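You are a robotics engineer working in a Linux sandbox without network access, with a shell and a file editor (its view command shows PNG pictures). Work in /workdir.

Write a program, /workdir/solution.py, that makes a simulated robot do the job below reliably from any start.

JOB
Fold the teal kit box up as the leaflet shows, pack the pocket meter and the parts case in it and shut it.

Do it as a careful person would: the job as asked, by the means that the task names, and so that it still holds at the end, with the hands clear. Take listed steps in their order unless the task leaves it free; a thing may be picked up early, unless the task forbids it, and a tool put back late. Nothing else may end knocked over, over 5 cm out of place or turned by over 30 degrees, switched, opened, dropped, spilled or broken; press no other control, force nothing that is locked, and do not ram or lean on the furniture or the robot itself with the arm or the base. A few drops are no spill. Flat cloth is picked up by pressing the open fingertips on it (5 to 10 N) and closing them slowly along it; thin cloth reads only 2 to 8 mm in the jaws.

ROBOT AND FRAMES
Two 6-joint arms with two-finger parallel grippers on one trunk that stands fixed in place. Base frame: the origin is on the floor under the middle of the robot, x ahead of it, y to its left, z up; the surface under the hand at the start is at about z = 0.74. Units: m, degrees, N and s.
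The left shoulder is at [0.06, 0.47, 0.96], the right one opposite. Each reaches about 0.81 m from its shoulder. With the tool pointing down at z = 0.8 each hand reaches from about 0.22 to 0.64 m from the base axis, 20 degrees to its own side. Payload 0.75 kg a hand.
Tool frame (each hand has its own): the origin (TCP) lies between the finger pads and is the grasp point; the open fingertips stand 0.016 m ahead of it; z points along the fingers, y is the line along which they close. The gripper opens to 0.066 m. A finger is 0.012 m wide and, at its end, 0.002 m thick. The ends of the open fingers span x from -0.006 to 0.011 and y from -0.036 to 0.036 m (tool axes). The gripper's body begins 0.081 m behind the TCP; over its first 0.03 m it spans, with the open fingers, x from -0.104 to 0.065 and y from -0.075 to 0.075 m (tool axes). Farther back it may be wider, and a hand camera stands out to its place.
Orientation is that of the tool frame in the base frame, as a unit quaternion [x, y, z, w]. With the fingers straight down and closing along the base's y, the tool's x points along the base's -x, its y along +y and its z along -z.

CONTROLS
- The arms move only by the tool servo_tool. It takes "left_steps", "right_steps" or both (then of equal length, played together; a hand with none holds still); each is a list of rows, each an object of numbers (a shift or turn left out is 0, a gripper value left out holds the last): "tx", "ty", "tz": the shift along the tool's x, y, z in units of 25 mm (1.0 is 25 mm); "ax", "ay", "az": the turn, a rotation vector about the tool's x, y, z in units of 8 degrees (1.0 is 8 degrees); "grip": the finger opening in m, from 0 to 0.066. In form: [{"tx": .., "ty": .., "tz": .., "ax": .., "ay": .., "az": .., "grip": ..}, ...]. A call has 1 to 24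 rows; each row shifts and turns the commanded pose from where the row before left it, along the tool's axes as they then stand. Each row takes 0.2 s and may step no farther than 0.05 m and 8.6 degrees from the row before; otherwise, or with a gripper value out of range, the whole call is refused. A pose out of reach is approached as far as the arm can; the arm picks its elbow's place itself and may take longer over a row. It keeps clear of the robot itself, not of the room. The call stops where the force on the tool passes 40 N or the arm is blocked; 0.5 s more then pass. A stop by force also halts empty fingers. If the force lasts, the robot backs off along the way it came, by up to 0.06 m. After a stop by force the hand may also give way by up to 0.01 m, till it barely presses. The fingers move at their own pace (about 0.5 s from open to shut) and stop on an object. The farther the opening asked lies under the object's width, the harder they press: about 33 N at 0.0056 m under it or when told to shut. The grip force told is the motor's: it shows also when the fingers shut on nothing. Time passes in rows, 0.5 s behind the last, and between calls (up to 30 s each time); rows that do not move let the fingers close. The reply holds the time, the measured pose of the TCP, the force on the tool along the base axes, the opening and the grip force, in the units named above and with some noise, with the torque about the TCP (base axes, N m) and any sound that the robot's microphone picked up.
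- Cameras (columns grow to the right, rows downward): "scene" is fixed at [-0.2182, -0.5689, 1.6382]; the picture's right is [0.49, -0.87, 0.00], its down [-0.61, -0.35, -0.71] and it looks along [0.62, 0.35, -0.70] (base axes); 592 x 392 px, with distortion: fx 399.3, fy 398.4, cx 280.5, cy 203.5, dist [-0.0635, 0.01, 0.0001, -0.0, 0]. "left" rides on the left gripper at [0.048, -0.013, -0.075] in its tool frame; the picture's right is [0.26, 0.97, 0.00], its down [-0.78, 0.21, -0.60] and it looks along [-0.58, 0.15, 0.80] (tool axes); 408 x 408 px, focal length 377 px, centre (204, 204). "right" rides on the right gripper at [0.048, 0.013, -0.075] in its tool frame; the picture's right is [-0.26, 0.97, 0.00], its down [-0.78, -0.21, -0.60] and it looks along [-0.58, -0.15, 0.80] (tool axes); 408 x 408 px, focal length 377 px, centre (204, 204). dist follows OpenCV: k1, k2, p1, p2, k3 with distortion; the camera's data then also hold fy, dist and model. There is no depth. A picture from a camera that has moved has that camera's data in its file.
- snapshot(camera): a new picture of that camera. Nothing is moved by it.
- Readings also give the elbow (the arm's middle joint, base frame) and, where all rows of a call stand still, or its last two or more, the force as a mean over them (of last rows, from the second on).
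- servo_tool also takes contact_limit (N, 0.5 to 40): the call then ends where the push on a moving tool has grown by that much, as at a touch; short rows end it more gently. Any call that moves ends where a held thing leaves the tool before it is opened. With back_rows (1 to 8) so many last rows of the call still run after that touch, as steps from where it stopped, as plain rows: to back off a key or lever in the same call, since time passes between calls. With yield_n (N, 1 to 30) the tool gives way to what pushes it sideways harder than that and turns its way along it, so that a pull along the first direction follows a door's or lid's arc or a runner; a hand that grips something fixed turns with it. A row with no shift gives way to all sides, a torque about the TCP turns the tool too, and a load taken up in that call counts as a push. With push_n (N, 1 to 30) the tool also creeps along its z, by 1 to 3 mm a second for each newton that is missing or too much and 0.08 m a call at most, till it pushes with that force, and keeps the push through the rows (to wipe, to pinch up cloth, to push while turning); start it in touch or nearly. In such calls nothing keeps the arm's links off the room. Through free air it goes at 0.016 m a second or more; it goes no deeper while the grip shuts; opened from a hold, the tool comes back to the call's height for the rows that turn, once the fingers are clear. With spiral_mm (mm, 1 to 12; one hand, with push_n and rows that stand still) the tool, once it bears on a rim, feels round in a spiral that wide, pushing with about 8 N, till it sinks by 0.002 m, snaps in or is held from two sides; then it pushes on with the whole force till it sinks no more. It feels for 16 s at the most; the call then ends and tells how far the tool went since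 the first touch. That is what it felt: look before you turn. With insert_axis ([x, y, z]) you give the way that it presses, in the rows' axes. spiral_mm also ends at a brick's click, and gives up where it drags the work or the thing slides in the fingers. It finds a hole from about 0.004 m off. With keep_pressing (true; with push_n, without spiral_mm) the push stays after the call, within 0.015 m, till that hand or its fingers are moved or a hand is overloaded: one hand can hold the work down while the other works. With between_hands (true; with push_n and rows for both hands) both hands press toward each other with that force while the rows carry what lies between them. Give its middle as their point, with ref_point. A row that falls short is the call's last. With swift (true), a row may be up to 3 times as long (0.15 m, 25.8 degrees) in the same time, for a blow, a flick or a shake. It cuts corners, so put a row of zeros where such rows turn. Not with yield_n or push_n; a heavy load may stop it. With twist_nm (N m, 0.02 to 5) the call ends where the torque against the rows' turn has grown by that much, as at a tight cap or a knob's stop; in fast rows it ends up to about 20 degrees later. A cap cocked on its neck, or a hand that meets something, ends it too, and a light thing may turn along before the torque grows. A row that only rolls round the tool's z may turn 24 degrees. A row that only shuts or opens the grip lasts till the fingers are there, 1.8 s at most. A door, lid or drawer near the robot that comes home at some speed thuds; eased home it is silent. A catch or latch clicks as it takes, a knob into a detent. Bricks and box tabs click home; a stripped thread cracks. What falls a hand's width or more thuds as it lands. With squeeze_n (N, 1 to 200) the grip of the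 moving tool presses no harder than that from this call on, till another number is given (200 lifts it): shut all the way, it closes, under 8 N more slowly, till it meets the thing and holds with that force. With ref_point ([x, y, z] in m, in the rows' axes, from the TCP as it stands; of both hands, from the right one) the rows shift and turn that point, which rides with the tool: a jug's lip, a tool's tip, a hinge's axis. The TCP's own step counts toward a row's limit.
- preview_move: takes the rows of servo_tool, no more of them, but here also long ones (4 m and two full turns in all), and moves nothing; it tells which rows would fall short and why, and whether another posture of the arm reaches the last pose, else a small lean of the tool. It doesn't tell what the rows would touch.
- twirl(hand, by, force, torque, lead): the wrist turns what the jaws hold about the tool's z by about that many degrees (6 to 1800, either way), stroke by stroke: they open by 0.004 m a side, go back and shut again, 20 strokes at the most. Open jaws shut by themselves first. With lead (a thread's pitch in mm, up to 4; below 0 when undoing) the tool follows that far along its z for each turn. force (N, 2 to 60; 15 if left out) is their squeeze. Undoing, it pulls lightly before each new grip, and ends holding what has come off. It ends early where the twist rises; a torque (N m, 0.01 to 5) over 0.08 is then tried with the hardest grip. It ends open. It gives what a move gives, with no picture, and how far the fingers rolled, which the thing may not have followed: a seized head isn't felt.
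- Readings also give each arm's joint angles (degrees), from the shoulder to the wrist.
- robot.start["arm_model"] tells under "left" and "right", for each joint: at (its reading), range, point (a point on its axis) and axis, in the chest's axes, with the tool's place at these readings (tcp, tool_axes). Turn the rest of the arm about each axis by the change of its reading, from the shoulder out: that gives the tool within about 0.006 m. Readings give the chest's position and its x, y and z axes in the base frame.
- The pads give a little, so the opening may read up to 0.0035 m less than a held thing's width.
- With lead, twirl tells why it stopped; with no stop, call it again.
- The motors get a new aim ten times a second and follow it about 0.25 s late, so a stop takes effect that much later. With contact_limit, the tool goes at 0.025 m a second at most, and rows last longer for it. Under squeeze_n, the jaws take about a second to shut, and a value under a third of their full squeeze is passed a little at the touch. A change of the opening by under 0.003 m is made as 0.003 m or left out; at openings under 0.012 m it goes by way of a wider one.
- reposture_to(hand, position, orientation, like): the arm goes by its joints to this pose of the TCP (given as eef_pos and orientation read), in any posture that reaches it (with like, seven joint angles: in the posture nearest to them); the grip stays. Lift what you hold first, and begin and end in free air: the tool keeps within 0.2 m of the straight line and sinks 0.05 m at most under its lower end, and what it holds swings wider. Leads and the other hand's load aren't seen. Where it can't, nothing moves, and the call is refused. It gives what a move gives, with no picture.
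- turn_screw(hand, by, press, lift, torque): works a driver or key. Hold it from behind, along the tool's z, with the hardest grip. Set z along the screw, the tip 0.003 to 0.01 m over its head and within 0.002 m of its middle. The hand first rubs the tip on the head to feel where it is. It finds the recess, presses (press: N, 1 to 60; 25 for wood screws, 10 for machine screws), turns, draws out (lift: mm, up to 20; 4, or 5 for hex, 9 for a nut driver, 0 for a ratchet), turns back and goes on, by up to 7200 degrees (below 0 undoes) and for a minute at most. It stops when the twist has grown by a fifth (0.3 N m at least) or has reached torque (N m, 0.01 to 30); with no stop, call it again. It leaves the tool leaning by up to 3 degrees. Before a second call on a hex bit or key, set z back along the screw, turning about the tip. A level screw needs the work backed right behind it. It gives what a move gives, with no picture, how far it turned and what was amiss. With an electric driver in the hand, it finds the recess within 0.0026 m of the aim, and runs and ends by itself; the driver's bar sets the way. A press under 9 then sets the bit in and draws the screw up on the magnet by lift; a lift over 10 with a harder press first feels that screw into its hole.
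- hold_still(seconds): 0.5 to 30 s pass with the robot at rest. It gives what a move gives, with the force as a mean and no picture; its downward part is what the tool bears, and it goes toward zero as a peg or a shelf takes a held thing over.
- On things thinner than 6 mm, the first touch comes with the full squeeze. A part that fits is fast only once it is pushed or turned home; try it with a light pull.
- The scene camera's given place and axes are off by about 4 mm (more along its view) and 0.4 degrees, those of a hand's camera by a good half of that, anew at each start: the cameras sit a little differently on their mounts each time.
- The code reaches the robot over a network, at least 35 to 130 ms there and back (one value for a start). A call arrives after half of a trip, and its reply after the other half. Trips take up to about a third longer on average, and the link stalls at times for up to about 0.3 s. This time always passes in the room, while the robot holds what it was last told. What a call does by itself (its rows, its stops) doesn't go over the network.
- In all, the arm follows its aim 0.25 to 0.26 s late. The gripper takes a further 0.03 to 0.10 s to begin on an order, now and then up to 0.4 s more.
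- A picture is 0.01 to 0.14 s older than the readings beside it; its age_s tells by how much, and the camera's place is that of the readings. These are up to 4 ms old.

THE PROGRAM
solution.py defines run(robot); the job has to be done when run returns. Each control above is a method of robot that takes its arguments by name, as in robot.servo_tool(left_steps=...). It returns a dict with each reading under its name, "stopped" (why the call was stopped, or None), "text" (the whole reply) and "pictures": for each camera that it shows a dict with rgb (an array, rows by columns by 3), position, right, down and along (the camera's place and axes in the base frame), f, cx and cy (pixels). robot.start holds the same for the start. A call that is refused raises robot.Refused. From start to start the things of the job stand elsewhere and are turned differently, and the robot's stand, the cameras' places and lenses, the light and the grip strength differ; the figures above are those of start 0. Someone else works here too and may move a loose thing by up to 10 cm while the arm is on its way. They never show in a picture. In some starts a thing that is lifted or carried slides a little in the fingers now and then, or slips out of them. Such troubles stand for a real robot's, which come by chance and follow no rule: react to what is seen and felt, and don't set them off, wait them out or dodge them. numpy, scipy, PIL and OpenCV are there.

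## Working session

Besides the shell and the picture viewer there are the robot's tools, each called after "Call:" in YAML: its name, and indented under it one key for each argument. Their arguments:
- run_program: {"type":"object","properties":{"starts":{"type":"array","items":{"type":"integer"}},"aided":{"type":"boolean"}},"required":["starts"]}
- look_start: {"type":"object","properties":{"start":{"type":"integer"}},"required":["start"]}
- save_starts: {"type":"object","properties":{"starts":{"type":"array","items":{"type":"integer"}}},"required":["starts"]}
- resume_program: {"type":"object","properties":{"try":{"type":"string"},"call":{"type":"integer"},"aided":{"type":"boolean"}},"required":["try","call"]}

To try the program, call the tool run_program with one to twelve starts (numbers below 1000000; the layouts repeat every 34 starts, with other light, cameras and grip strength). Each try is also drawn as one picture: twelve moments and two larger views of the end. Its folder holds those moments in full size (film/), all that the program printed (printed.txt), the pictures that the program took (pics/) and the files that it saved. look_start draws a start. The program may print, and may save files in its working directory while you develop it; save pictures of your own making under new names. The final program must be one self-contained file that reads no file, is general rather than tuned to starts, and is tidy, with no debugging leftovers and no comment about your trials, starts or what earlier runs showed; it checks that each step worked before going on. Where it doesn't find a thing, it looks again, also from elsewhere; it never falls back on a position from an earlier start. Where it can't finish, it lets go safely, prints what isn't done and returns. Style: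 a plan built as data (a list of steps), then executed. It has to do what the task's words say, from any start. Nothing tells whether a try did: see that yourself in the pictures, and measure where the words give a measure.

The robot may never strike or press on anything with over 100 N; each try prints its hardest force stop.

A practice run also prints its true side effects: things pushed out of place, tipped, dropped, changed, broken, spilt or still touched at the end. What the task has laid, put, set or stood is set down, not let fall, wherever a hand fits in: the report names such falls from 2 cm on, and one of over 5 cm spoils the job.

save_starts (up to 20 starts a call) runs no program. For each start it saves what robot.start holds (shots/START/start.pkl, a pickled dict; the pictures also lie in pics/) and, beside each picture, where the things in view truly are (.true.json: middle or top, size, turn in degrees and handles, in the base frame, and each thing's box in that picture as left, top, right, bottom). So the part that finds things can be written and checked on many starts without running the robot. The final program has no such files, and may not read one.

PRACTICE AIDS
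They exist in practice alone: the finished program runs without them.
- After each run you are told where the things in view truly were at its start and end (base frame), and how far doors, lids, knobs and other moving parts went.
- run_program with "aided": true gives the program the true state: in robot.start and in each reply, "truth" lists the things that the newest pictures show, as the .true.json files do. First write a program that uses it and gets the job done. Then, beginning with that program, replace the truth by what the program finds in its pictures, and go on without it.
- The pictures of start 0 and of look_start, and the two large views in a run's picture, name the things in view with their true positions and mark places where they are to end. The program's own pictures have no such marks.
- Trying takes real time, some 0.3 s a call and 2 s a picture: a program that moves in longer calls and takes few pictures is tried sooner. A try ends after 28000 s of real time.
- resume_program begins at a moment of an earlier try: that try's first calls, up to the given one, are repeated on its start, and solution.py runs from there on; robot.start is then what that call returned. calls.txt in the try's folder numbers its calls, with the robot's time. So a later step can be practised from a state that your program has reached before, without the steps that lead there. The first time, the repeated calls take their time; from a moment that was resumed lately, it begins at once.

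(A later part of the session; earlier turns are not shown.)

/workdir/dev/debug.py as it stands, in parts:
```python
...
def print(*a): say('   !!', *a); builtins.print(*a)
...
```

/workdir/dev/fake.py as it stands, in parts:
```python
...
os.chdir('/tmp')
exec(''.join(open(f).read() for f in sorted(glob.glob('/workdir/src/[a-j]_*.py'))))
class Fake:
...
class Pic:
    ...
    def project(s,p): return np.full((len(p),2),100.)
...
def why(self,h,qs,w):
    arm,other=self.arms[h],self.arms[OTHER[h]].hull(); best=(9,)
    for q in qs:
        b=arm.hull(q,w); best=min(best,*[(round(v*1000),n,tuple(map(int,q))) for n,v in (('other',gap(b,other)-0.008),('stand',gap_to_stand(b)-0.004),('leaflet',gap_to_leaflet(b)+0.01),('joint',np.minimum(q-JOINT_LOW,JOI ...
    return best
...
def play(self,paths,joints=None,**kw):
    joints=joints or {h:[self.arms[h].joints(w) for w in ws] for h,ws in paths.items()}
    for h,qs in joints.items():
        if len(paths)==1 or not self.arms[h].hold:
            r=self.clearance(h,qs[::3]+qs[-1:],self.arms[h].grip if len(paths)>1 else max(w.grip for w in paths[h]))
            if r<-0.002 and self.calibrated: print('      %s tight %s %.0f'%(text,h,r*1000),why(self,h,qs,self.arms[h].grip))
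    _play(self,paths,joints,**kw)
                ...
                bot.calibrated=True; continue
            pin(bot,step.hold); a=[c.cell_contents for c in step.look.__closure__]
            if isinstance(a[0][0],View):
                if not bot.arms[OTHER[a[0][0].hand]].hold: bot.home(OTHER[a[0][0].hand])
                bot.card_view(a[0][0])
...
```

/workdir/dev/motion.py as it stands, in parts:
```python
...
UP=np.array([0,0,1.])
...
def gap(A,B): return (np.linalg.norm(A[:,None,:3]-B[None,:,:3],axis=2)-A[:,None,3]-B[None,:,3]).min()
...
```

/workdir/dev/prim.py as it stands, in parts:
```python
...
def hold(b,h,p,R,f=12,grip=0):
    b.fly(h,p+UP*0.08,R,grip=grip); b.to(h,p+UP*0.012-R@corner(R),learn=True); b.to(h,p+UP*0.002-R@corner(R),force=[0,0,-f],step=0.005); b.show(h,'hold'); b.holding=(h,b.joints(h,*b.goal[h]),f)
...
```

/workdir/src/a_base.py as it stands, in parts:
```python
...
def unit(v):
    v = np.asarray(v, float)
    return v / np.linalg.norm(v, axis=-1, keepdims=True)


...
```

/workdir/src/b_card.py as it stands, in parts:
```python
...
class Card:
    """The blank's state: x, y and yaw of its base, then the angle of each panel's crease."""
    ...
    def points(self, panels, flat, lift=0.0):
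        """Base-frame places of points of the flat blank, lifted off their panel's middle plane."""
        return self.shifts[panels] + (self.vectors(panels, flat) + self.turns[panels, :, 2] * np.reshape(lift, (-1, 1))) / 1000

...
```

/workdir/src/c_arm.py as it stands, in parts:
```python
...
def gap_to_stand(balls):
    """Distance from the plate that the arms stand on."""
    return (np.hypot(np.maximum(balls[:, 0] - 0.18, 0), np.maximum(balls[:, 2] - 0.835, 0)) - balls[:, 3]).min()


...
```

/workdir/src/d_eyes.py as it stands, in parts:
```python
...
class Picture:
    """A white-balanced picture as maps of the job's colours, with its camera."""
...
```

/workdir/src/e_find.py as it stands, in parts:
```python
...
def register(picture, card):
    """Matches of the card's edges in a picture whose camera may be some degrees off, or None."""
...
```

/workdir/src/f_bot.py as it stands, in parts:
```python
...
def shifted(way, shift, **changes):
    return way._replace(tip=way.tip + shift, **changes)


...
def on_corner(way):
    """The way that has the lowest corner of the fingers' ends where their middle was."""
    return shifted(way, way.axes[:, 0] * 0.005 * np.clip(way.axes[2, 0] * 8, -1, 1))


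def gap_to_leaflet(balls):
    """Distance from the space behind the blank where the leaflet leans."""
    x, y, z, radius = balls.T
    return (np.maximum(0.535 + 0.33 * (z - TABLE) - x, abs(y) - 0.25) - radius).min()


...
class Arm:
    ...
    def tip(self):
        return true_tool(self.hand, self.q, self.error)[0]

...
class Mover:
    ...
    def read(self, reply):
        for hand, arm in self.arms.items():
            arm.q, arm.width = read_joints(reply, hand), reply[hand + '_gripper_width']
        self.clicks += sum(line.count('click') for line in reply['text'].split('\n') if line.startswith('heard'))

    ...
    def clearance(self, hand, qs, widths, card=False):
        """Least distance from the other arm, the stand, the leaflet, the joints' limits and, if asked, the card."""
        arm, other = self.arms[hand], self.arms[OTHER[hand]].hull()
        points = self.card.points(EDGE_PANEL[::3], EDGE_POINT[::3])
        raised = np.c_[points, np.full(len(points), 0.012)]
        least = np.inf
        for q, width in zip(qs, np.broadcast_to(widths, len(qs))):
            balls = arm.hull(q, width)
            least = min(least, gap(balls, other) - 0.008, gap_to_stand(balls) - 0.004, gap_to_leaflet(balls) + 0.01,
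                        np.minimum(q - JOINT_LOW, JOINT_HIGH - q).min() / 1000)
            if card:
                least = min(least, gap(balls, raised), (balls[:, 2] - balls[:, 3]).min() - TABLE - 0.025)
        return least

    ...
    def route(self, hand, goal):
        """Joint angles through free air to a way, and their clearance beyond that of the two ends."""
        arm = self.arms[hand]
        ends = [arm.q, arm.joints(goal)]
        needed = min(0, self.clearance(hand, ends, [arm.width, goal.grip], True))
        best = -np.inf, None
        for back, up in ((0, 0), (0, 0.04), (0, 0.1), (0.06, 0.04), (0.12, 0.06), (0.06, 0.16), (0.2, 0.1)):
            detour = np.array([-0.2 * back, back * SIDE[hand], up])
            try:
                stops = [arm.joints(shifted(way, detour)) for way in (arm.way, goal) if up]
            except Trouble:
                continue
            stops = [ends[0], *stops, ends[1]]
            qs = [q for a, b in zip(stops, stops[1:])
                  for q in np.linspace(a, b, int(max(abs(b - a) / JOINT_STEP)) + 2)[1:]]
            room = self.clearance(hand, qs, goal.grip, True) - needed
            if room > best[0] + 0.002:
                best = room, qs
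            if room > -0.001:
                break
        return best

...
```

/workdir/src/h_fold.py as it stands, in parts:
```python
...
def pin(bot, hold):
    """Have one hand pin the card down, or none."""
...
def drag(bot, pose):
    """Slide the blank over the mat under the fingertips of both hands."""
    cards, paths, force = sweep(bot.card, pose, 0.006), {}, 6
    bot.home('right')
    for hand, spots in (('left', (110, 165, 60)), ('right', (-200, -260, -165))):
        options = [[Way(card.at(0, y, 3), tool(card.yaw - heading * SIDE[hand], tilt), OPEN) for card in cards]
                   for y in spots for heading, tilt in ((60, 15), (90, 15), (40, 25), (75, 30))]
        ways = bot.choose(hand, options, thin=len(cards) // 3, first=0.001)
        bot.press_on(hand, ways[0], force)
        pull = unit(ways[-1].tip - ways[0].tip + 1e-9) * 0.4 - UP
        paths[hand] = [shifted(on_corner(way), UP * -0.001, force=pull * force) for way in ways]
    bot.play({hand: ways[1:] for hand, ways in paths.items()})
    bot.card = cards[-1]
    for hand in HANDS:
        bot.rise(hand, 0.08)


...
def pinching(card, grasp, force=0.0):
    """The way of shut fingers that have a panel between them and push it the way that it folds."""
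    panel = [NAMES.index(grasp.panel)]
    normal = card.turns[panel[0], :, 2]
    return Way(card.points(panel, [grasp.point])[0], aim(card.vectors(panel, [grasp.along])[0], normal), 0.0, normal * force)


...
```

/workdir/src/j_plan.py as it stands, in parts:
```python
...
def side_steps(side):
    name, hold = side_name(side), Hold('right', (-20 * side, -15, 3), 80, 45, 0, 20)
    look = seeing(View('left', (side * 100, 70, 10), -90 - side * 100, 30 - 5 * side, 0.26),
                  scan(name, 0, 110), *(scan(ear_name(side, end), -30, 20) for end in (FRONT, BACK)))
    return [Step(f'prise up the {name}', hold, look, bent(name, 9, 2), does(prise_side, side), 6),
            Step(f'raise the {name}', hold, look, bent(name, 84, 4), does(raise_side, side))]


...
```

```bash
cd /workdir; sed -i 's/^PLACES = .*\]  /PLACES = [(0.396, 0.1, 0), (0.358, 0.1, 0), (0.372, 0, 0)]  /; s/(-20 \* side, -15, 3), 80, 45/(-20 * side, -15, 3), 85 + 7 * side, 45/' src/j_plan.py
sed -i 's/aim(card.vectors(panel, \[grasp.along\])\[0\], normal), 0.0/aim(card.vectors(panel, [grasp.along])[0], -normal), 0.0/' src/h_fold.py
python3 - <<'E'
p='/workdir/src/h_fold.py'; s=open(p).read()
s=s.replace("""        pull = unit(ways[-1].tip - ways[0].tip + 1e-9) * 0.4 - UP
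        paths[hand] = [shifted(on_corner(way), UP * -0.001, force=pull * force) for way in ways]
""","""        onward = unit(ways[-1].tip - ways[0].tip + 1e-9)
        ways.append(shifted(ways[-1], onward * 0.005))          # the fingers slip a little
        paths[hand] = [shifted(on_corner(way), UP * -0.001, force=(0.4 * onward - UP) * force) for way in ways]
""")
open(p,'w').write(s)
p='/workdir/dev/fake.py'; s=open(p).read()
s=s.replace("pin(bot,step.hold); a=","pin(bot,step.hold)\n            if step.hold and len(sys.argv)==3: print('  hold',text,np.round(bot.arms[step.hold.hand].q))\n            a=")
open(p,'w').write(s)
E
python3 dev/fake.py 99 0; python3 dev/fake.py 5 1 2 3 4 5 6 7 8 9 10 11 12 13 14 15 16 17 18 19
```

```text
== start 0
    1 put the pocket meter out of the way [ 0.44  0.3  27.  ] [0.52 0.38 0.  ] 0
  hold 6 prise up the near side [ 52.  56.  70.  58.  22. -75.]
  hold 7 raise the near side [ 52.  56.  70.  58.  22. -75.]
  hold 9 prise up the far side [55. 52. 81. 72. 27. 82.]
  hold 10 raise the far side [55. 52. 81. 72. 27. 82.]
  hold 12 fold in the far front ear [ 38.  28. 117.  15.  22. -35.]
  hold 13 fold in the near front ear [ 38.  28. 117.  15.  22. -35.]
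  hold 14 fold in the far back ear [-42.  31. 111. -11.  24.  27.]
  hold 15 fold in the near back ear [-42.  31. 111. -11.  24.  27.]
  hold 16 prise up the front [ 45.  42. 100.  76.  27.  70.]
  hold 17 roll the front over the ears [ 45.  42. 100.  76.  27.  70.]
  hold 19 prise up the lid [-54.  50.  71.  -9.  50.  42.]
  hold 20 raise the lid [-54.  50.  71.  -9.  50.  42.]
  hold 21 fold in the far wing [-54.  50.  71.  -9.  50.  42.]
  hold 22 fold in the near wing [-54.  50.  71.  -9.  50.  42.]
      22 fold in the near wing tight right -5 (-5, 'joint', (27, -24, 164, 98, 26, -51))
      22 fold in the near wing tight right -7 (-7, 'joint', (37, -3, 159, 137, 29, -86))
      22 fold in the near wing tight right -7 (-7, 'joint', (37, -3, 159, 137, 29, -86))
      22 fold in the near wing tight right -5 (-6, 'joint', (43, -8, 150, 81, 12, 7))
  hold 23 fold in the flap [-54.  50.  71.  -9.  50.  42.]
      23 fold in the flap tight right -6 (-6, 'other', (48, 48, 86, -31, 89, 62))
      25 pack the parts case tight right -13 (-13, 'leaflet', (14, 50, 57, 15, 75, -105))
      25 pack the parts case tight right -3 (-3, 'leaflet', (14, 47, 54, 14, 81, -104))
  hold 26 shut the lid [-43.  30. 103. -42.  33.  81.]
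   time 825 calls 266
== start 1
    1 put the pocket meter out of the way [   0.48    0.29 -125.  ] [0.52 0.38 0.  ] 0
    2 put the parts case out of the way [   0.4    -0.38 -113.  ] [ 0.54 -0.48 90.  ] 0
   time 197 calls 70
== start 2
      option a place is out of the left arm's reach
      option a place is out of the left arm's reach
      view View(hand='left', target=(0, 60, 0), heading=120, slant=15, distance=0.28) the left hand has no room for a move
    1 put the pocket meter out of the way [ 0.31  0.27 66.  ] [0.52 0.38 0.  ] 0
    2 put the parts case out of the way [  0.36  -0.4  -47.  ] [ 0.52 -0.38  0.  ] 0
      3 slide the blank within reach tight right -2 (-2, 'joint', (26, 17, 137, 36, 16, -74))
   time 177 calls 67
== start 3
    4 put the pocket meter out of the way [ 0.41  0.42 84.  ] [0.52 0.38 0.  ] 0
    5 put the parts case out of the way [ 0.45 -0.4   0.  ] [ 0.52 -0.36  0.  ] 0
   time 164 calls 64
== start 4
    1 put the pocket meter out of the way [ 0.39  0.32 79.  ] [0.52 0.38 0.  ] 0
   time 166 calls 58
== start 5
    1 put the pocket meter out of the way [ 0.46  0.33 92.  ] [0.52 0.38 0.  ] 0
    5 put the parts case out of the way [ 0.43 -0.35 90.  ] [ 0.52 -0.36  0.  ] 0
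   time 170 calls 66
== start 6
    2 put the parts case out of the way [  0.38  -0.41 -45.  ] [ 0.52 -0.44  0.  ] 0
   time 170 calls 58
== start 7
    1 put the pocket meter out of the way [ 0.34  0.35 38.  ] [0.52 0.38 0.  ] 0
   time 169 calls 56
== start 8
    1 put the pocket meter out of the way [0.5  0.34 0.  ] [0.52 0.38 0.  ] 0
      3 slide the blank within reach tight right -3 (-3, 'other', (47, 38, 94, 6, 32, -17))
    5 put the parts case out of the way [   0.34   -0.35 -139.  ] [ 0.52 -0.36  0.  ] 0
   time 187 calls 70
== start 9
    1 put the pocket meter out of the way [  0.48   0.35 127.  ] [0.52 0.38 0.  ] 0
    2 put the parts case out of the way [ 0.44 -0.28 36.  ] [ 0.52 -0.36  0.  ] 0
      3 slide the blank within reach tight right -10 (-10, 'stand', (62, 27, 116, 0, 20, 0))
      3 slide the blank within reach tight right -9 (-9, 'stand', (62, 28, 115, 1, 20, -2))
   time 169 calls 65
== start 10
    2 put the parts case out of the way [ 0.46 -0.24 11.  ] [ 0.52 -0.36  0.  ] 0
   time 175 calls 58
== start 11
      option a place is out of the left arm's reach
      option a place is out of the left arm's reach
      view View(hand='left', target=(0, 60, 0), heading=120, slant=15, distance=0.28) the left hand has no room for a move
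    2 put the parts case out of the way [  0.47  -0.38 154.  ] [ 0.52 -0.45  0.  ] 0
    4 put the pocket meter out of the way [  0.47   0.38 124.  ] [0.52 0.38 0.  ] 0
   time 178 calls 66
== start 12
    1 put the pocket meter out of the way [ 0.39  0.31 97.  ] [0.52 0.38 0.  ] 0
   time 164 calls 56
== start 13
    5 put the parts case out of the way [   0.47   -0.36 -158.  ] [ 0.52 -0.36  0.  ] 0
   time 157 calls 54
== start 14
    1 put the pocket meter out of the way [  0.35   0.31 -23.  ] [0.52 0.38 0.  ] 0
    2 put the parts case out of the way [   0.33   -0.4  -150.  ] [ 0.52 -0.36  0.  ] 0
      3 slide the blank within reach tight right -3 (-3, 'other', (44, 40, 89, 16, 40, -57))
   time 185 calls 69
== start 15
    1 put the pocket meter out of the way [  0.37   0.36 156.  ] [0.52 0.38 0.  ] 0
    5 put the parts case out of the way [   0.48   -0.32 -111.  ] [ 0.52 -0.36  0.  ] 0
   time 183 calls 68
== start 16
    2 put the parts case out of the way [  0.31  -0.31 -79.  ] [ 0.52 -0.38  0.  ] 0
   time 154 calls 55
== start 17
      1 put the pocket meter out of the way tight left -2 (-2, 'leaflet', (-25, 37, 91, -13, 39, 45))
    1 put the pocket meter out of the way [ 0.5   0.22 29.  ] [0.52 0.38 0.  ] 0
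   time 157 calls 56
== start 18
      2 put the parts case out of the way tight right -21 (-21, 'leaflet', (29, 38, 91, -10, 37, -148))
      2 put the parts case out of the way tight right -5 (-5, 'leaflet', (29, 32, 90, -8, 43, -150))
    2 put the parts case out of the way [  0.52  -0.24 -85.  ] [ 0.52 -0.36  0.  ] 0
   time 187 calls 61
== start 19
    2 put the parts case out of the way [  0.48  -0.32 -73.  ] [ 0.52 -0.36  0.  ] 0
    4 put the pocket meter out of the way [  0.43   0.44 137.  ] [0.52 0.38 0.  ] 0
   time 177 calls 66
```

```bash
cd /workdir; python3 - <<'E'
import pickle
st=pickle.load(open('shots/0/start.pkl','rb'))
print([j['range'] for j in st['arm_model']['right']['joints']] if 'joints' in st['arm_model']['right'] else st['arm_model']['right'])
p='/workdir/src/f_bot.py'; s=open(p).read()
s=s.replace("""        for back, up in ((0, 0), (0, 0.04), (0, 0.1), (0.06, 0.04), (0.12, 0.06), (0.06, 0.16), (0.2, 0.1)):
            detour = np.array([-0.2 * back, back * SIDE[hand], up])
""","""        for back, aside, up in ((0, 0, 0), (0, 0, 4), (5, 0, 3), (0, 0, 10), (1, 6, 4), (6, 0, 9), (2, 12, 6), (1, 6, 16), (4, 20, 10)):
            detour = np.array([-back, aside * SIDE[hand], up]) / 100
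""")
open(p,'w').write(s)
E
sed -i 's/(0.372, 0, 0)\]/(0.372, 0.02, 0)]/; s/Hold(.left., (0, 10, 3), -90, 12/Hold('"'left'"', (0, 28, 3), -90, 12/' src/j_plan.py; python3 dev/fake.py 99 0 | grep -v '^  hold'; rm -f dev/opt.txt; ./mk
```

```text
{'at': [-42.75, 2.47, 0.0, 86.05, 0.03, 93.66, -42.74], 'range': [[-175.0, 175.0], [-104.0, 70.0], [0.0, 0.0], [2.0, 178.0], [-175.0, 175.0], [-105.0, 126.0], [-175.0, 175.0]], 'point': [[0.06, -0.47, -0.0481], [0.06, -0.47, 0.0], [0.06, -0.47, 0.0], [0.1132, -0.5191, 0.2972], [0.26, -0.6549, 0.3024], [0.3334, -0.7227, 0.305], [0.3305, -0.72, 0.2003]], 'axis': [[0.0, 0.0, 1.0], [0.6788, 0.7344, 0.0], [0.0, 0.0, 0.0], [0.6788, 0.7344, 0.0], [0.7341, -0.6785, 0.026], [0.6788, 0.7344, 0.0006], [-0.0274, 0.0261, -0.9993]], 'slides': [False, False, False, False, False, False, False], 'tcp': [0.328, -0.7175, 0.1054], 'tool_axes': [[-0.9996, 0.0006, 0.0267], [0.0013, 0.9997, 0.0261], [-0.0266, 0.0261, -0.9993]]}
== start 0
    1 put the pocket meter out of the way [ 0.44  0.3  27.  ] [0.52 0.38 0.  ] 0
      22 fold in the near wing tight right -3 (-3, 'joint', (35, -21, 162, 108, 22, -56))
      22 fold in the near wing tight right -14 (-14, 'joint', (42, -2, 157, 144, 28, -89))
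      22 fold in the near wing tight right -14 (-14, 'joint', (42, -2, 157, 144, 28, -89))
      22 fold in the near wing tight right -13 (-13, 'joint', (44, -3, 155, 142, 22, -79))
      25 pack the parts case tight right -13 (-13, 'leaflet', (14, 50, 57, 15, 75, -105))
   time 827 calls 267
1751 solution.py
```

```bash
cd /workdir; sed -i 's/^JOINT_LOW = .*/JOINT_LOW = np.array([-100, -70, 32, -160, 18, -168])/; s/^JOINT_HIGH = .*/JOINT_HIGH = np.array([100, 68, 168, 160, 120, 168])/' src/f_bot.py
python3 - <<'E'
p='/workdir/dev/fake.py'; s=open(p).read()
s=s.replace("why(self,h,qs,self.arms[h].grip))","why(self,h,qs,self.arms[h].grip),[f.name for f in __import__('traceback').extract_stack()][-4:-1],paths[h][-1].tip.round(3))")
open(p,'w').write(s)
E
python3 dev/fake.py 99 0 | grep -v '^  hold'
```

```text
== start 0
    1 put the pocket meter out of the way [ 0.44  0.3  27.  ] [0.52 0.38 0.  ] 0
      22 fold in the near wing tight right -8 (-8, 'joint', (47, -6, 147, 80, 10, 11)) ['fold_wing', 'bend', 'run'] [ 0.316 -0.192  0.861]
      25 pack the parts case tight right -13 (-13, 'leaflet', (14, 50, 57, 15, 75, -105)) ['<lambda>', 'move', 'run'] [ 0.573 -0.283  0.82 ]
   time 833 calls 268
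```

```bash
cd /workdir; python3 - <<'E'
p='/workdir/src/f_bot.py'; s=open(p).read()
s=s.replace("""            least = min(least, gap(balls, other) - 0.008, gap_to_stand(balls) - 0.004, gap_to_leaflet(balls) + 0.01,
""","""            least = min(least, gap(balls, other) - 0.008, gap_to_stand(balls) - 0.004, (gap_to_leaflet(balls) + 0.02) / 2,
""")
open(p,'w').write(s)
E
cat > o <<'E'
#!/bin/bash
# o [run-number] [start] : out.txt of the latest (or given) runs
d=$(ls -d /workdir/runs/*_start* | sort | tail -1); n=${1:-$(basename $d | cut -d_ -f1)}
for x in /workdir/runs/${n}_start${2:-*}; do echo "== $x"; cut -c1-190 $x/out.txt; done; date
E
echo "dict(until=7)" > dev/opt.txt; ./mk
```

```text
1751 solution.py
```

Call:
run_program:
  starts: [0,1,9]
  aided: true

```text
start 0: the program ran to its end; ended at 120 s after 45 calls; force stops 0; side effects: none; picture: runs/054_start0/film.png
truly, at the start (base frame, m): teal kit box middle [0.414, -0.004, 0.742], turned 169.0 degrees; pocket meter middle [0.435, 0.295, 0.748], turned 27.0 degrees; teal kit box inside top [0.413, -0.005, 0.743], turned 169.0 degrees; parts case middle [0.573, -0.283, 0.748], turned -154.0 degrees; teal kit box right front ear middle [0.326, 0.128, 0.742], turned to 0.0 degrees (shut 90.0, open 0.0); teal kit box wall top middle [0.44, 0.133, 0.742], turned to 0.0 degrees (shut 90.0, open 0.0); teal kit box inner wall middle [0.445, 0.16, 0.742], turned to 0.0 degrees (shut 90.0, open 0.0); teal kit box front wall middle [0.434, 0.106, 0.742], turned to 0.0 degrees (shut 90.0, open 0.0); teal kit box right side middle [0.304, 0.017, 0.742], turned to -0.0 degrees (shut 90.0, open 0.0); teal kit box left front ear middle [0.544, 0.086, 0.742], turned to 0.0 degrees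 (shut 90.0, open 0.0); teal kit box right back ear middle [0.284, -0.092, 0.742], turned to -0.0 degrees (shut 90.0, open 0.0); teal kit box left side middle [0.523, -0.025, 0.742], turned to -0.0 degrees (shut 90.0, open 0.0); parts holder middle [0.58, -0.86, 0.75], turned -90.0 degrees; teal kit box back wall middle [0.393, -0.113, 0.742], turned to -0.1 degrees (shut 90.0, open 0.0); orange pulley middle [0.351, 0.475, 0.762], turned 180.0 degrees; box leaflet middle [0.68, 0.042, 0.873], turned -101.0 degrees
truly, at the end (base frame, m): teal kit box middle [0.414, -0.004, 0.742], turned 169.0 degrees; pocket meter middle [0.435, 0.295, 0.748], turned 27.0 degrees; teal kit box inside top [0.413, -0.005, 0.743], turned 169.0 degrees; parts case middle [0.573, -0.283, 0.748], turned -154.0 degrees; teal kit box lid flap middle [0.354, -0.317, 0.741], turned to -0.0 degrees (shut 90.0, open 0.0); teal kit box lid middle [0.373, -0.217, 0.741], turned to 0.1 degrees (shut 90.0, open 0.0); teal kit box right lid wing middle [0.273, -0.201, 0.741], turned to 0.0 degrees (shut 90.0, open 0.0); teal kit box left lid wing middle [0.471, -0.239, 0.741], turned to 0.0 degrees (shut 90.0, open 0.0); orange pulley middle [0.351, 0.475, 0.762], turned 180.0 degrees; teal kit box back wall middle [0.393, -0.113, 0.742], turned to -0.1 degrees (shut 90.0, open 0.0); pulley rest middle [0.35, 0.475, 0.745], turned -90.0 degrees; teal kit box right back ear middle [0.284, -0.092, 0.742], turned to -0.0 degrees (shut 90.0, open 0.0); white bearing cap middle [0.389, 0.567, 0.762], turned -90.0 degrees; white bearing post middle [0.461, 0.567, 0.773], turned -90.0 degrees; teal kit box left back ear middle [0.502, -0.133, 0.742], turned to -0.0 degrees (shut 90.0, open 0.0); green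 brush holder middle [0.384, 0.623, 0.777], turned -90.0 degrees
truly, parts that move: teal kit box right front ear turns from 90 (shut) to 0 (open) degrees: 0 at the start, 0 to 0 on the way, 0 at the end; teal kit box wall top turns from 90 (shut) to 0 (open) degrees: 0 at the start, 0 to 0 on the way, 0 at the end; teal kit box inner wall turns from 90 (shut) to 0 (open) degrees: 0 at the start, 0 to 0 on the way, 0 at the end; teal kit box front wall turns from 90 (shut) to 0 (open) degrees: 0 at the start, 0 to 0 on the way, 0 at the end; teal kit box right side turns from 90 (shut) to 0 (open) degrees: -0 at the start, -0 to -0 on the way, -0 at the end; teal kit box left front ear turns from 90 (shut) to 0 (open) degrees: 0 at the start, 0 to 0 on the way, 0 at the end; teal kit box right back ear turns from 90 (shut) to 0 (open) degrees: -0 at the start, -0 to -0 on the way, -0 at the end; teal kit box left side turns from 90 (shut) to 0 (open) degrees: -0 at the start, -0 to -0 on the way, -0 at the end

start 1: the program ran to its end; ended at 139 s after 50 calls; force stops 0; side effects: none; picture: runs/054_start1/film.png
truly, at the start (base frame, m): teal kit box middle [0.402, -0.082, 0.742], turned -161.0 degrees; pocket meter middle [0.478, 0.291, 0.748], turned -125.0 degrees; teal kit box inside top [0.403, -0.084, 0.743], turned -161.0 degrees; parts case middle [0.403, -0.377, 0.751], turned -113.0 degrees; teal kit box wall top middle [0.357, 0.049, 0.741], turned to 0.0 degrees (shut 90.0, open 0.0); teal kit box inner wall middle [0.348, 0.075, 0.741], turned to 0.0 degrees (shut 90.0, open 0.0); teal kit box front wall middle [0.366, 0.023, 0.742], turned to 0.0 degrees (shut 90.0, open 0.0); teal kit box right back ear middle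 [0.333, -0.223, 0.741], turned to 0.0 degrees (shut 90.0, open 0.0); teal kit box back wall middle [0.439, -0.187, 0.741], turned to -0.0 degrees (shut 90.0, open 0.0); teal kit box right front ear middle [0.261, -0.012, 0.741], turned to 0.0 degrees (shut 90.0, open 0.0); teal kit box right side middle [0.297, -0.119, 0.741], turned to 0.0 degrees (shut 90.0, open 0.0); teal kit box left front ear middle [0.471, 0.06, 0.742], turned to -0.0 degrees (shut 90.0, open 0.0); teal kit box right lid wing middle [0.379, -0.324, 0.741], turned to -0.0 degrees (shut 90.0, open 0.0); teal kit box lid middle [0.473, -0.288, 0.741], turned to 0.0 degrees (shut 90.0, open 0.0); teal kit box left side middle [0.507, -0.046, 0.742], turned to -0.0 degrees (shut 90.0, open 0.0); teal kit box left back ear middle [0.543, -0.151, 0.742], turned to 0.0 degrees (shut 90.0, open 0.0)
truly, at the end (base frame, m): teal kit box middle [0.402, -0.082, 0.742], turned -161.0 degrees; pocket meter middle [0.478, 0.291, 0.748], turned -125.0 degrees; teal kit box inside top [0.403, -0.084, 0.743], turned -161.0 degrees; parts case middle [0.403, -0.377, 0.751], turned -113.0 degrees; teal kit box right lid wing middle [0.379, -0.324, 0.741], turned to -0.0 degrees (shut 90.0, open 0.0); teal kit box right back ear middle [0.333, -0.223, 0.741], turned to 0.0 degrees (shut 90.0, open 0.0); teal kit box lid middle [0.473, -0.288, 0.741], turned to 0.0 degrees (shut 90.0, open 0.0); teal kit box back wall middle [0.439, -0.187, 0.741], turned to -0.0 degrees (shut 90.0, open 0.0); teal kit box lid flap middle [0.506, -0.384, 0.741], turned to 0.0 degrees (shut 90.0, open 0.0); teal kit box right side middle [0.297, -0.119, 0.741], turned to 0.0 degrees (shut 90.0, open 0.0); orange pulley middle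 [0.401, 0.475, 0.762], turned 180.0 degrees; pulley rest middle [0.4, 0.475, 0.745], turned -90.0 degrees; teal kit box left lid wing middle [0.57, -0.258, 0.741], turned to 0.0 degrees (shut 90.0, open 0.0); white bearing cap middle [0.439, 0.567, 0.762], turned -90.0 degrees; teal kit box left back ear middle [0.543, -0.151, 0.742], turned to 0.0 degrees (shut 90.0, open 0.0); white bearing post middle [0.511, 0.567, 0.773], turned -90.0 degrees
truly, parts that move: teal kit box wall top turns from 90 (shut) to 0 (open) degrees: 0 at the start, 0 to 0 on the way, 0 at the end; teal kit box inner wall turns from 90 (shut) to 0 (open) degrees: 0 at the start, 0 to 0 on the way, 0 at the end; teal kit box front wall turns from 90 (shut) to 0 (open) degrees: 0 at the start, 0 to 0 on the way, 0 at the end; teal kit box right back ear turns from 90 (shut) to 0 (open) degrees: 0 at the start, 0 to 0 on the way, 0 at the end; teal kit box back wall turns from 90 (shut) to 0 (open) degrees: -0 at the start, -0 to -0 on the way, -0 at the end; teal kit box right front ear turns from 90 (shut) to 0 (open) degrees: 0 at the start, 0 to 0 on the way, 0 at the end; teal kit box right side turns from 90 (shut) to 0 (open) degrees: 0 at the start, 0 to 0 on the way, 0 at the end; teal kit box left front ear turns from 90 (shut) to 0 (open) degrees: -0 at the start, -0 to -0 on the way, -0 at the end

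start 9: the program ran to its end; ended at 320 s after 119 calls; force stops 0; side effects: none; picture: runs/054_start9/film.png
truly, at the start (base frame, m): teal kit box middle [0.324, 0.048, 0.741], turned 153.0 degrees; pocket meter middle [0.481, 0.353, 0.748], turned 127.0 degrees; parts case middle [0.442, -0.279, 0.748], turned 36.0 degrees; teal kit box left back ear middle [0.372, -0.101, 0.741], turned to 0.0 degrees (shut 90.0, open 0.0); teal kit box back wall middle [0.273, -0.05, 0.741], turned to -0.0 degrees (shut 90.0, open 0.0); teal kit box left side middle [0.423, -0.003, 0.741], turned to -0.0 degrees (shut 90.0, open 0.0); teal kit box inner wall middle [0.401, 0.196, 0.741], turned to -0.0 degrees (shut 90.0, open 0.0); teal kit box wall top middle [0.388, 0.172, 0.741], turned to -0.0 degrees (shut 90.0, open 0.0); teal kit box front wall middle [0.375, 0.147, 0.741], turned to -0.0 degrees (shut 90.0, open 0.0); teal kit box right front ear middle [0.277, 0.199, 0.741], turned to -0.0 degrees (shut 90.0, open 0.0); teal kit box left lid wing middle [0.312, -0.194, 0.741], turned to 0.0 degrees (shut 90.0, open 0.0); teal kit box lid middle [0.224, -0.145, 0.741], turned to 0.0 degrees (shut 90.0, open 0.0); teal kit box right side middle [0.225, 0.099, 0.741], turned to 0.0 degrees (shut 90.0, open 0.0); teal kit box left front ear middle [0.474, 0.097, 0.741], turned to -0.0 degrees (shut 90.0, open 0.0); box leaflet middle [0.669, -0.015, 0.873], turned -86.0 degrees; orange pulley middle [0.351, 0.525, 0.762], turned 180.0 degrees
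truly, at the end (base frame, m): teal kit box middle [0.324, 0.048, 0.741], turned 153.0 degrees; pocket meter middle [0.481, 0.353, 0.748], turned 127.0 degrees; teal kit box inside top [0.323, 0.047, 0.743], turned 153.0 degrees; parts case middle [0.442, -0.279, 0.748], turned 36.0 degrees; teal kit box left lid wing middle [0.312, -0.194, 0.741], turned to 0.0 degrees (shut 90.0, open 0.0); teal kit box right front ear middle [0.277, 0.199, 0.741], turned to -0.0 degrees (shut 90.0, open 0.0); teal kit box inner wall middle [0.401, 0.196, 0.741], turned to -0.0 degrees (shut 90.0, open 0.0); teal kit box wall top middle [0.388, 0.172, 0.741], turned to -0.0 degrees (shut 90.0, open 0.0); orange pulley middle [0.351, 0.525, 0.762], turned 180.0 degrees; teal kit box front wall middle [0.375, 0.147, 0.741], turned to -0.0 degrees (shut 90.0, open 0.0); pulley rest middle [0.35, 0.525, 0.745], turned -90.0 degrees; teal kit box lid middle [0.224, -0.145, 0.741], turned to 0.0 degrees (shut 90.0, open 0.0); teal kit box left back ear middle [0.372, -0.101, 0.741], turned to 0.0 degrees (shut 90.0, open 0.0); teal kit box right side middle [0.225, 0.099, 0.741], turned to 0.0 degrees (shut 90.0, open 0.0); white bearing cap middle [0.389, 0.617, 0.762], turned -90.0 degrees; teal kit box left front ear middle [0.474, 0.097, 0.741], turned to -0.0 degrees (shut 90.0, open 0.0)
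truly, parts that move: teal kit box left back ear turns from 90 (shut) to 0 (open) degrees: 0 at the start, 0 to 0 on the way, 0 at the end; teal kit box back wall turns from 90 (shut) to 0 (open) degrees: -0 at the start, -0 to -0 on the way, -0 at the end; teal kit box left side turns from 90 (shut) to 0 (open) degrees: -0 at the start, -0 to -0 on the way, -0 at the end; teal kit box inner wall turns from 90 (shut) to 0 (open) degrees: -0 at the start, -0 to -0 on the way, -0 at the end; teal kit box wall top turns from 90 (shut) to 0 (open) degrees: -0 at the start, -0 to -0 on the way, -0 at the end; teal kit box front wall turns from 90 (shut) to 0 (open) degrees: -0 at the start, -0 to -0 on the way, -0 at the end; teal kit box right front ear turns from 90 (shut) to 0 (open) degrees: -0 at the start, -0 to -0 on the way, -0 at the end; teal kit box left lid wing turns from 90 (shut) to 0 (open) degrees: 0 at the start, 0 to 0 on the way, 0 at the end
Not done: find the blank; put the pocket meter out of the way; put the parts case out of the way; slide the blank within reach; put the pocket meter out of the way; put the parts case out of the way; prise up the near side; raise the near side; slide the blank within reach; prise up the far side; raise the far side; slide the blank within reach; fold in the far front ear; fold in the near front ear; fold in the far back ear; fold in the near back ear; prise up the front; roll the front over the ears; lock the front; prise up the lid; raise the lid; fold in the far wing; fold in the near wing; fold in the flap; pack the pocket meter; pack the parts case; shut the lid
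```

```bash
cd /workdir; ./o
```

```text
== /workdir/runs/054_start0
0 #0 0s find the blank
   calibrate 8 strain [0.3 0.3 0.4 0.6 0.3 0.4 0.2 0.3]
   survey pose [417 -1] -10.5 err [2.6 2.7] 0.5 
      left [1.2 -0.2 -0.1 -2.7 0.6 5.0] [0.6 0.7 -1.1 -1.0 1.4 0.7] [-0.2 0.0 0.1]
      right [0.2 -0.1 -0.3 0.9 -1.0 2.2] [-0.6 -0.7 -1.7 -1.2 -0.8 1.0] [0.1 -0.3 0.0]
1 #39 108s put the pocket meter out of the way
   found pocket meter #43 [436 296] 27 err [0.7 1.2] 0 z 0.748 tilt 0
   act #43
Traceback (most recent call last):
  File "solution.py", line 1746, in run
    try: _run(p)
         ~~~~^^^
  File "solution.py", line 1621, in run
    if not perform(bot, step):
           ~~~~~~~^^^^^^^^^^^
  File "solution.py", line 1736, in perform
    return _perform(bot, step._replace(look=swap(step.look), act=act))
  File "solution.py", line 1610, in perform
    step.act(bot)
    ~~~~~~~~^^^^^
  File "solution.py", line 1735, in act
    def act(bot): say(f'   act #{bot.robot.n}'); mark(bot, 'act'); step.act(bot)
                                                                   ~~~~~~~~^^^^^
  File "solution.py", line 1497, in <lambda>
    return lambda bot: function(bot, *arguments)
                       ~~~~~~~~^^^^^^^^^^^^^^^^^
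  File "solution.py", line 1461, in park
    own, other = (cKDTree(item_points(n, bot.items[n])[:16, :2]) for n in sorted(ITEMS, key=lambda n: n != name))
    ^^^^^^^^^^
  File "solution.py", line 1461, in <genexpr>
    own, other = (cKDTree(item_points(n, bot.items[n])[:16, :2]) for n in sorted(ITEMS, key=lambda n: n != name))
                                         ~~~~~~~~~^^^
KeyError: 'parts case'

end #45 120s real 108s cpu 9s
== /workdir/runs/054_start1
0 #0 0s find the blank
   calibrate 10 strain [0.3 0.4 0.4 0.5 0.4 0.6 0.3 0.4 0.4 0.3]
   survey pose [407 -80] 19.1 err [5.0 1.8] 0.1 
      left [0.4 0.2 0.1 0.3 -0.9 -3.4] [0.1 -0.3 0.6 -0.5 0.4 -2.9] [0.1 0.1 -0.0]
      right [-0.2 -0.1 0.1 0.9 -1.4 0.1] [-0.1 0.3 -0.5 0.4 0.2 -0.7] [-0.4 -0.2 -0.0]
1 #44 128s put the pocket meter out of the way
   found pocket meter #48 [479 295] 55 err [1.4 4.1] 0 z 0.748 tilt 0
   act #48
Traceback (most recent call last):
  File "solution.py", line 1746, in run
    try: _run(p)
         ~~~~^^^
  File "solution.py", line 1621, in run
    if not perform(bot, step):
           ~~~~~~~^^^^^^^^^^^
  File "solution.py", line 1736, in perform
    return _perform(bot, step._replace(look=swap(step.look), act=act))
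  File "solution.py", line 1610, in perform
    step.act(bot)
    ~~~~~~~~^^^^^
  File "solution.py", line 1735, in act
    def act(bot): say(f'   act #{bot.robot.n}'); mark(bot, 'act'); step.act(bot)
                                                                   ~~~~~~~~^^^^^
  File "solution.py", line 1497, in <lambda>
    return lambda bot: function(bot, *arguments)
                       ~~~~~~~~^^^^^^^^^^^^^^^^^
  File "solution.py", line 1461, in park
    own, other = (cKDTree(item_points(n, bot.items[n])[:16, :2]) for n in sorted(ITEMS, key=lambda n: n != name))
    ^^^^^^^^^^
  File "solution.py", line 1461, in <genexpr>
    own, other = (cKDTree(item_points(n, bot.items[n])[:16, :2]) for n in sorted(ITEMS, key=lambda n: n != name))
                                         ~~~~~~~~~^^^
KeyError: 'parts case'

end #50 139s real 126s cpu 15s
== /workdir/runs/054_start9
0 #0 0s find the blank
   survey pose [332 44] -27.6 err [8.0 -4.0] -0.6 
      left [0.0 0.0 0.0 0.0 0.0 0.0] [0.0 0.0 0.0 0.0 0.0 0.0] [0.0 0.0 0.0]
      right [0.0 0.0 0.0 0.0 0.0 0.0] [0.0 0.0 0.0 0.0 0.0 0.0] [0.0 0.0 0.0]
   act #42
   survey pose [328 44] -26.4 err [4.0 -4.0] 0.6 
      left [0.0 0.0 0.0 0.0 0.0 0.0] [0.0 0.0 0.0 0.0 0.0 0.0] [0.0 0.0 0.0]
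      right [0.0 0.0 0.0 0.0 0.0 0.0] [0.0 0.0 0.0 0.0 0.0 0.0] [0.0 0.0 0.0]
   act #81
   survey pose [324 40] -25.2 err [-0.0 -8.0] 1.8 
      left [0.0 0.0 0.0 0.0 0.0 0.0] [0.0 0.0 0.0 0.0 0.0 0.0] [0.0 0.0 0.0]
      right [0.0 0.0 0.0 0.0 0.0 0.0] [0.0 0.0 0.0 0.0 0.0 0.0] [0.0 0.0 0.0]
   !! Not done: find the blank; put the pocket meter out of the way; put the parts case out of the way; slide the blank within reach; put the pocket meter out of the way; put the parts case 
end #119 320s real 307s cpu 37s
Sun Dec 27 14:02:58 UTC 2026
```

```bash
cd /workdir; cat > dev/lib.py <<'E'
import sys,pickle,glob,os,time
exec(''.join(open(f).read() for f in sorted(glob.glob('/workdir/src/[a-j]_*.py'))))
np.set_printoptions(precision=3,suppress=True,linewidth=200)
def looks(run): return pickle.load(open(f'/workdir/runs/{run}/looks.pkl','rb'))
def draw(e,pic,card=None,camera=None,text='',reach=3):
    im=np.ascontiguousarray(e['data']['rgb'][...,::-1])
    if card is not None:
        camera=camera or pic.camera; m,found=pic.edges(card,camera,reach)
        px=pic.project(card.points(EDGE_PANEL[m.samples],EDGE_POINT[m.samples],m.lift),camera)
        for p,f in zip(px,found): cv2.circle(im,tuple(np.round(p).astype(int)),1,(0,255,0) if f else (0,0,255),-1)
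    cv2.putText(im,f"#{e['n']} {text}",(4,14),0,0.45,(0,255,255),1); return im
def tile(ims,cols=4,scale=1.0):
    ims=[cv2.resize(i,None,fx=scale,fy=scale,interpolation=cv2.INTER_AREA) for i in ims]
    H=max(i.shape[0] for i in ims); W=max(i.shape[1] for i in ims); cols=min(cols,len(ims)); rows=-(-len(ims)//cols)
    o=np.zeros((H*rows,W*cols,3),np.uint8)
    for k,i in enumerate(ims): o[k//cols*H:k//cols*H+i.shape[0],k%cols*W:k%cols*W+i.shape[1]]=i
    cv2.imwrite('/workdir/view/a.png',o)
E
cat > dev/t_reg.py <<'E'
exec(open('/workdir/dev/lib.py').read())
ims=[]
for e in [e for e in looks(sys.argv[1]) if e['kind']=='snap' and e['hand'] and e['step']=='find the blank'][:12]:
    pic=Picture(e['data'],e['hand'],e['q']); card=Card(e['card']); last={}
    _e=pic.edges
    def edges(card,camera,reach): last['c']=camera; r=_e(card,camera,reach); last['f']=r[1]; return r
    pic.edges=edges; m=register(pic,card); t='%s %d/%d %s'%(e['hand'],last['f'].sum(),len(last['f']),'ok' if m else 'FAIL')
    ims.append(draw(e,pic,card,last['c'],t)); print(t,np.round(e['q']))
tile(ims,4,0.85)
E
python3 dev/t_reg.py 054_start9
```

```text
left 175/200 ok [-24.   5.  97. -46.  76. -45.]
right 168/183 ok [25.  5. 96. 46. 76. 46.]
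left 150/176 ok [-26.  23.  87. -44.  81. -54.]
left 48/133 FAIL [-37.  25.  93.  -4.  60. 143.]
left 79/80 ok [-56.  14. 139. 138.  38.   4.]
left 160/262 ok [-24.  18. 109. -23.  41. 147.]
left 134/134 ok [-68.  44.  56.  39.  95. 104.]
left 99/104 ok [-38.  48.  54. -12. 102.  16.]
right 127/182 ok [47. 12. 95. 31. 85. 33.]
right 45/51 FAIL [ 66.   7. 121. -14.  40. -65.]
right 13/85 FAIL [  80.   11.  140. -119.   36.  -86.]
right 150/213 ok [ 85.   2. 140. -65.  45.   5.]
```

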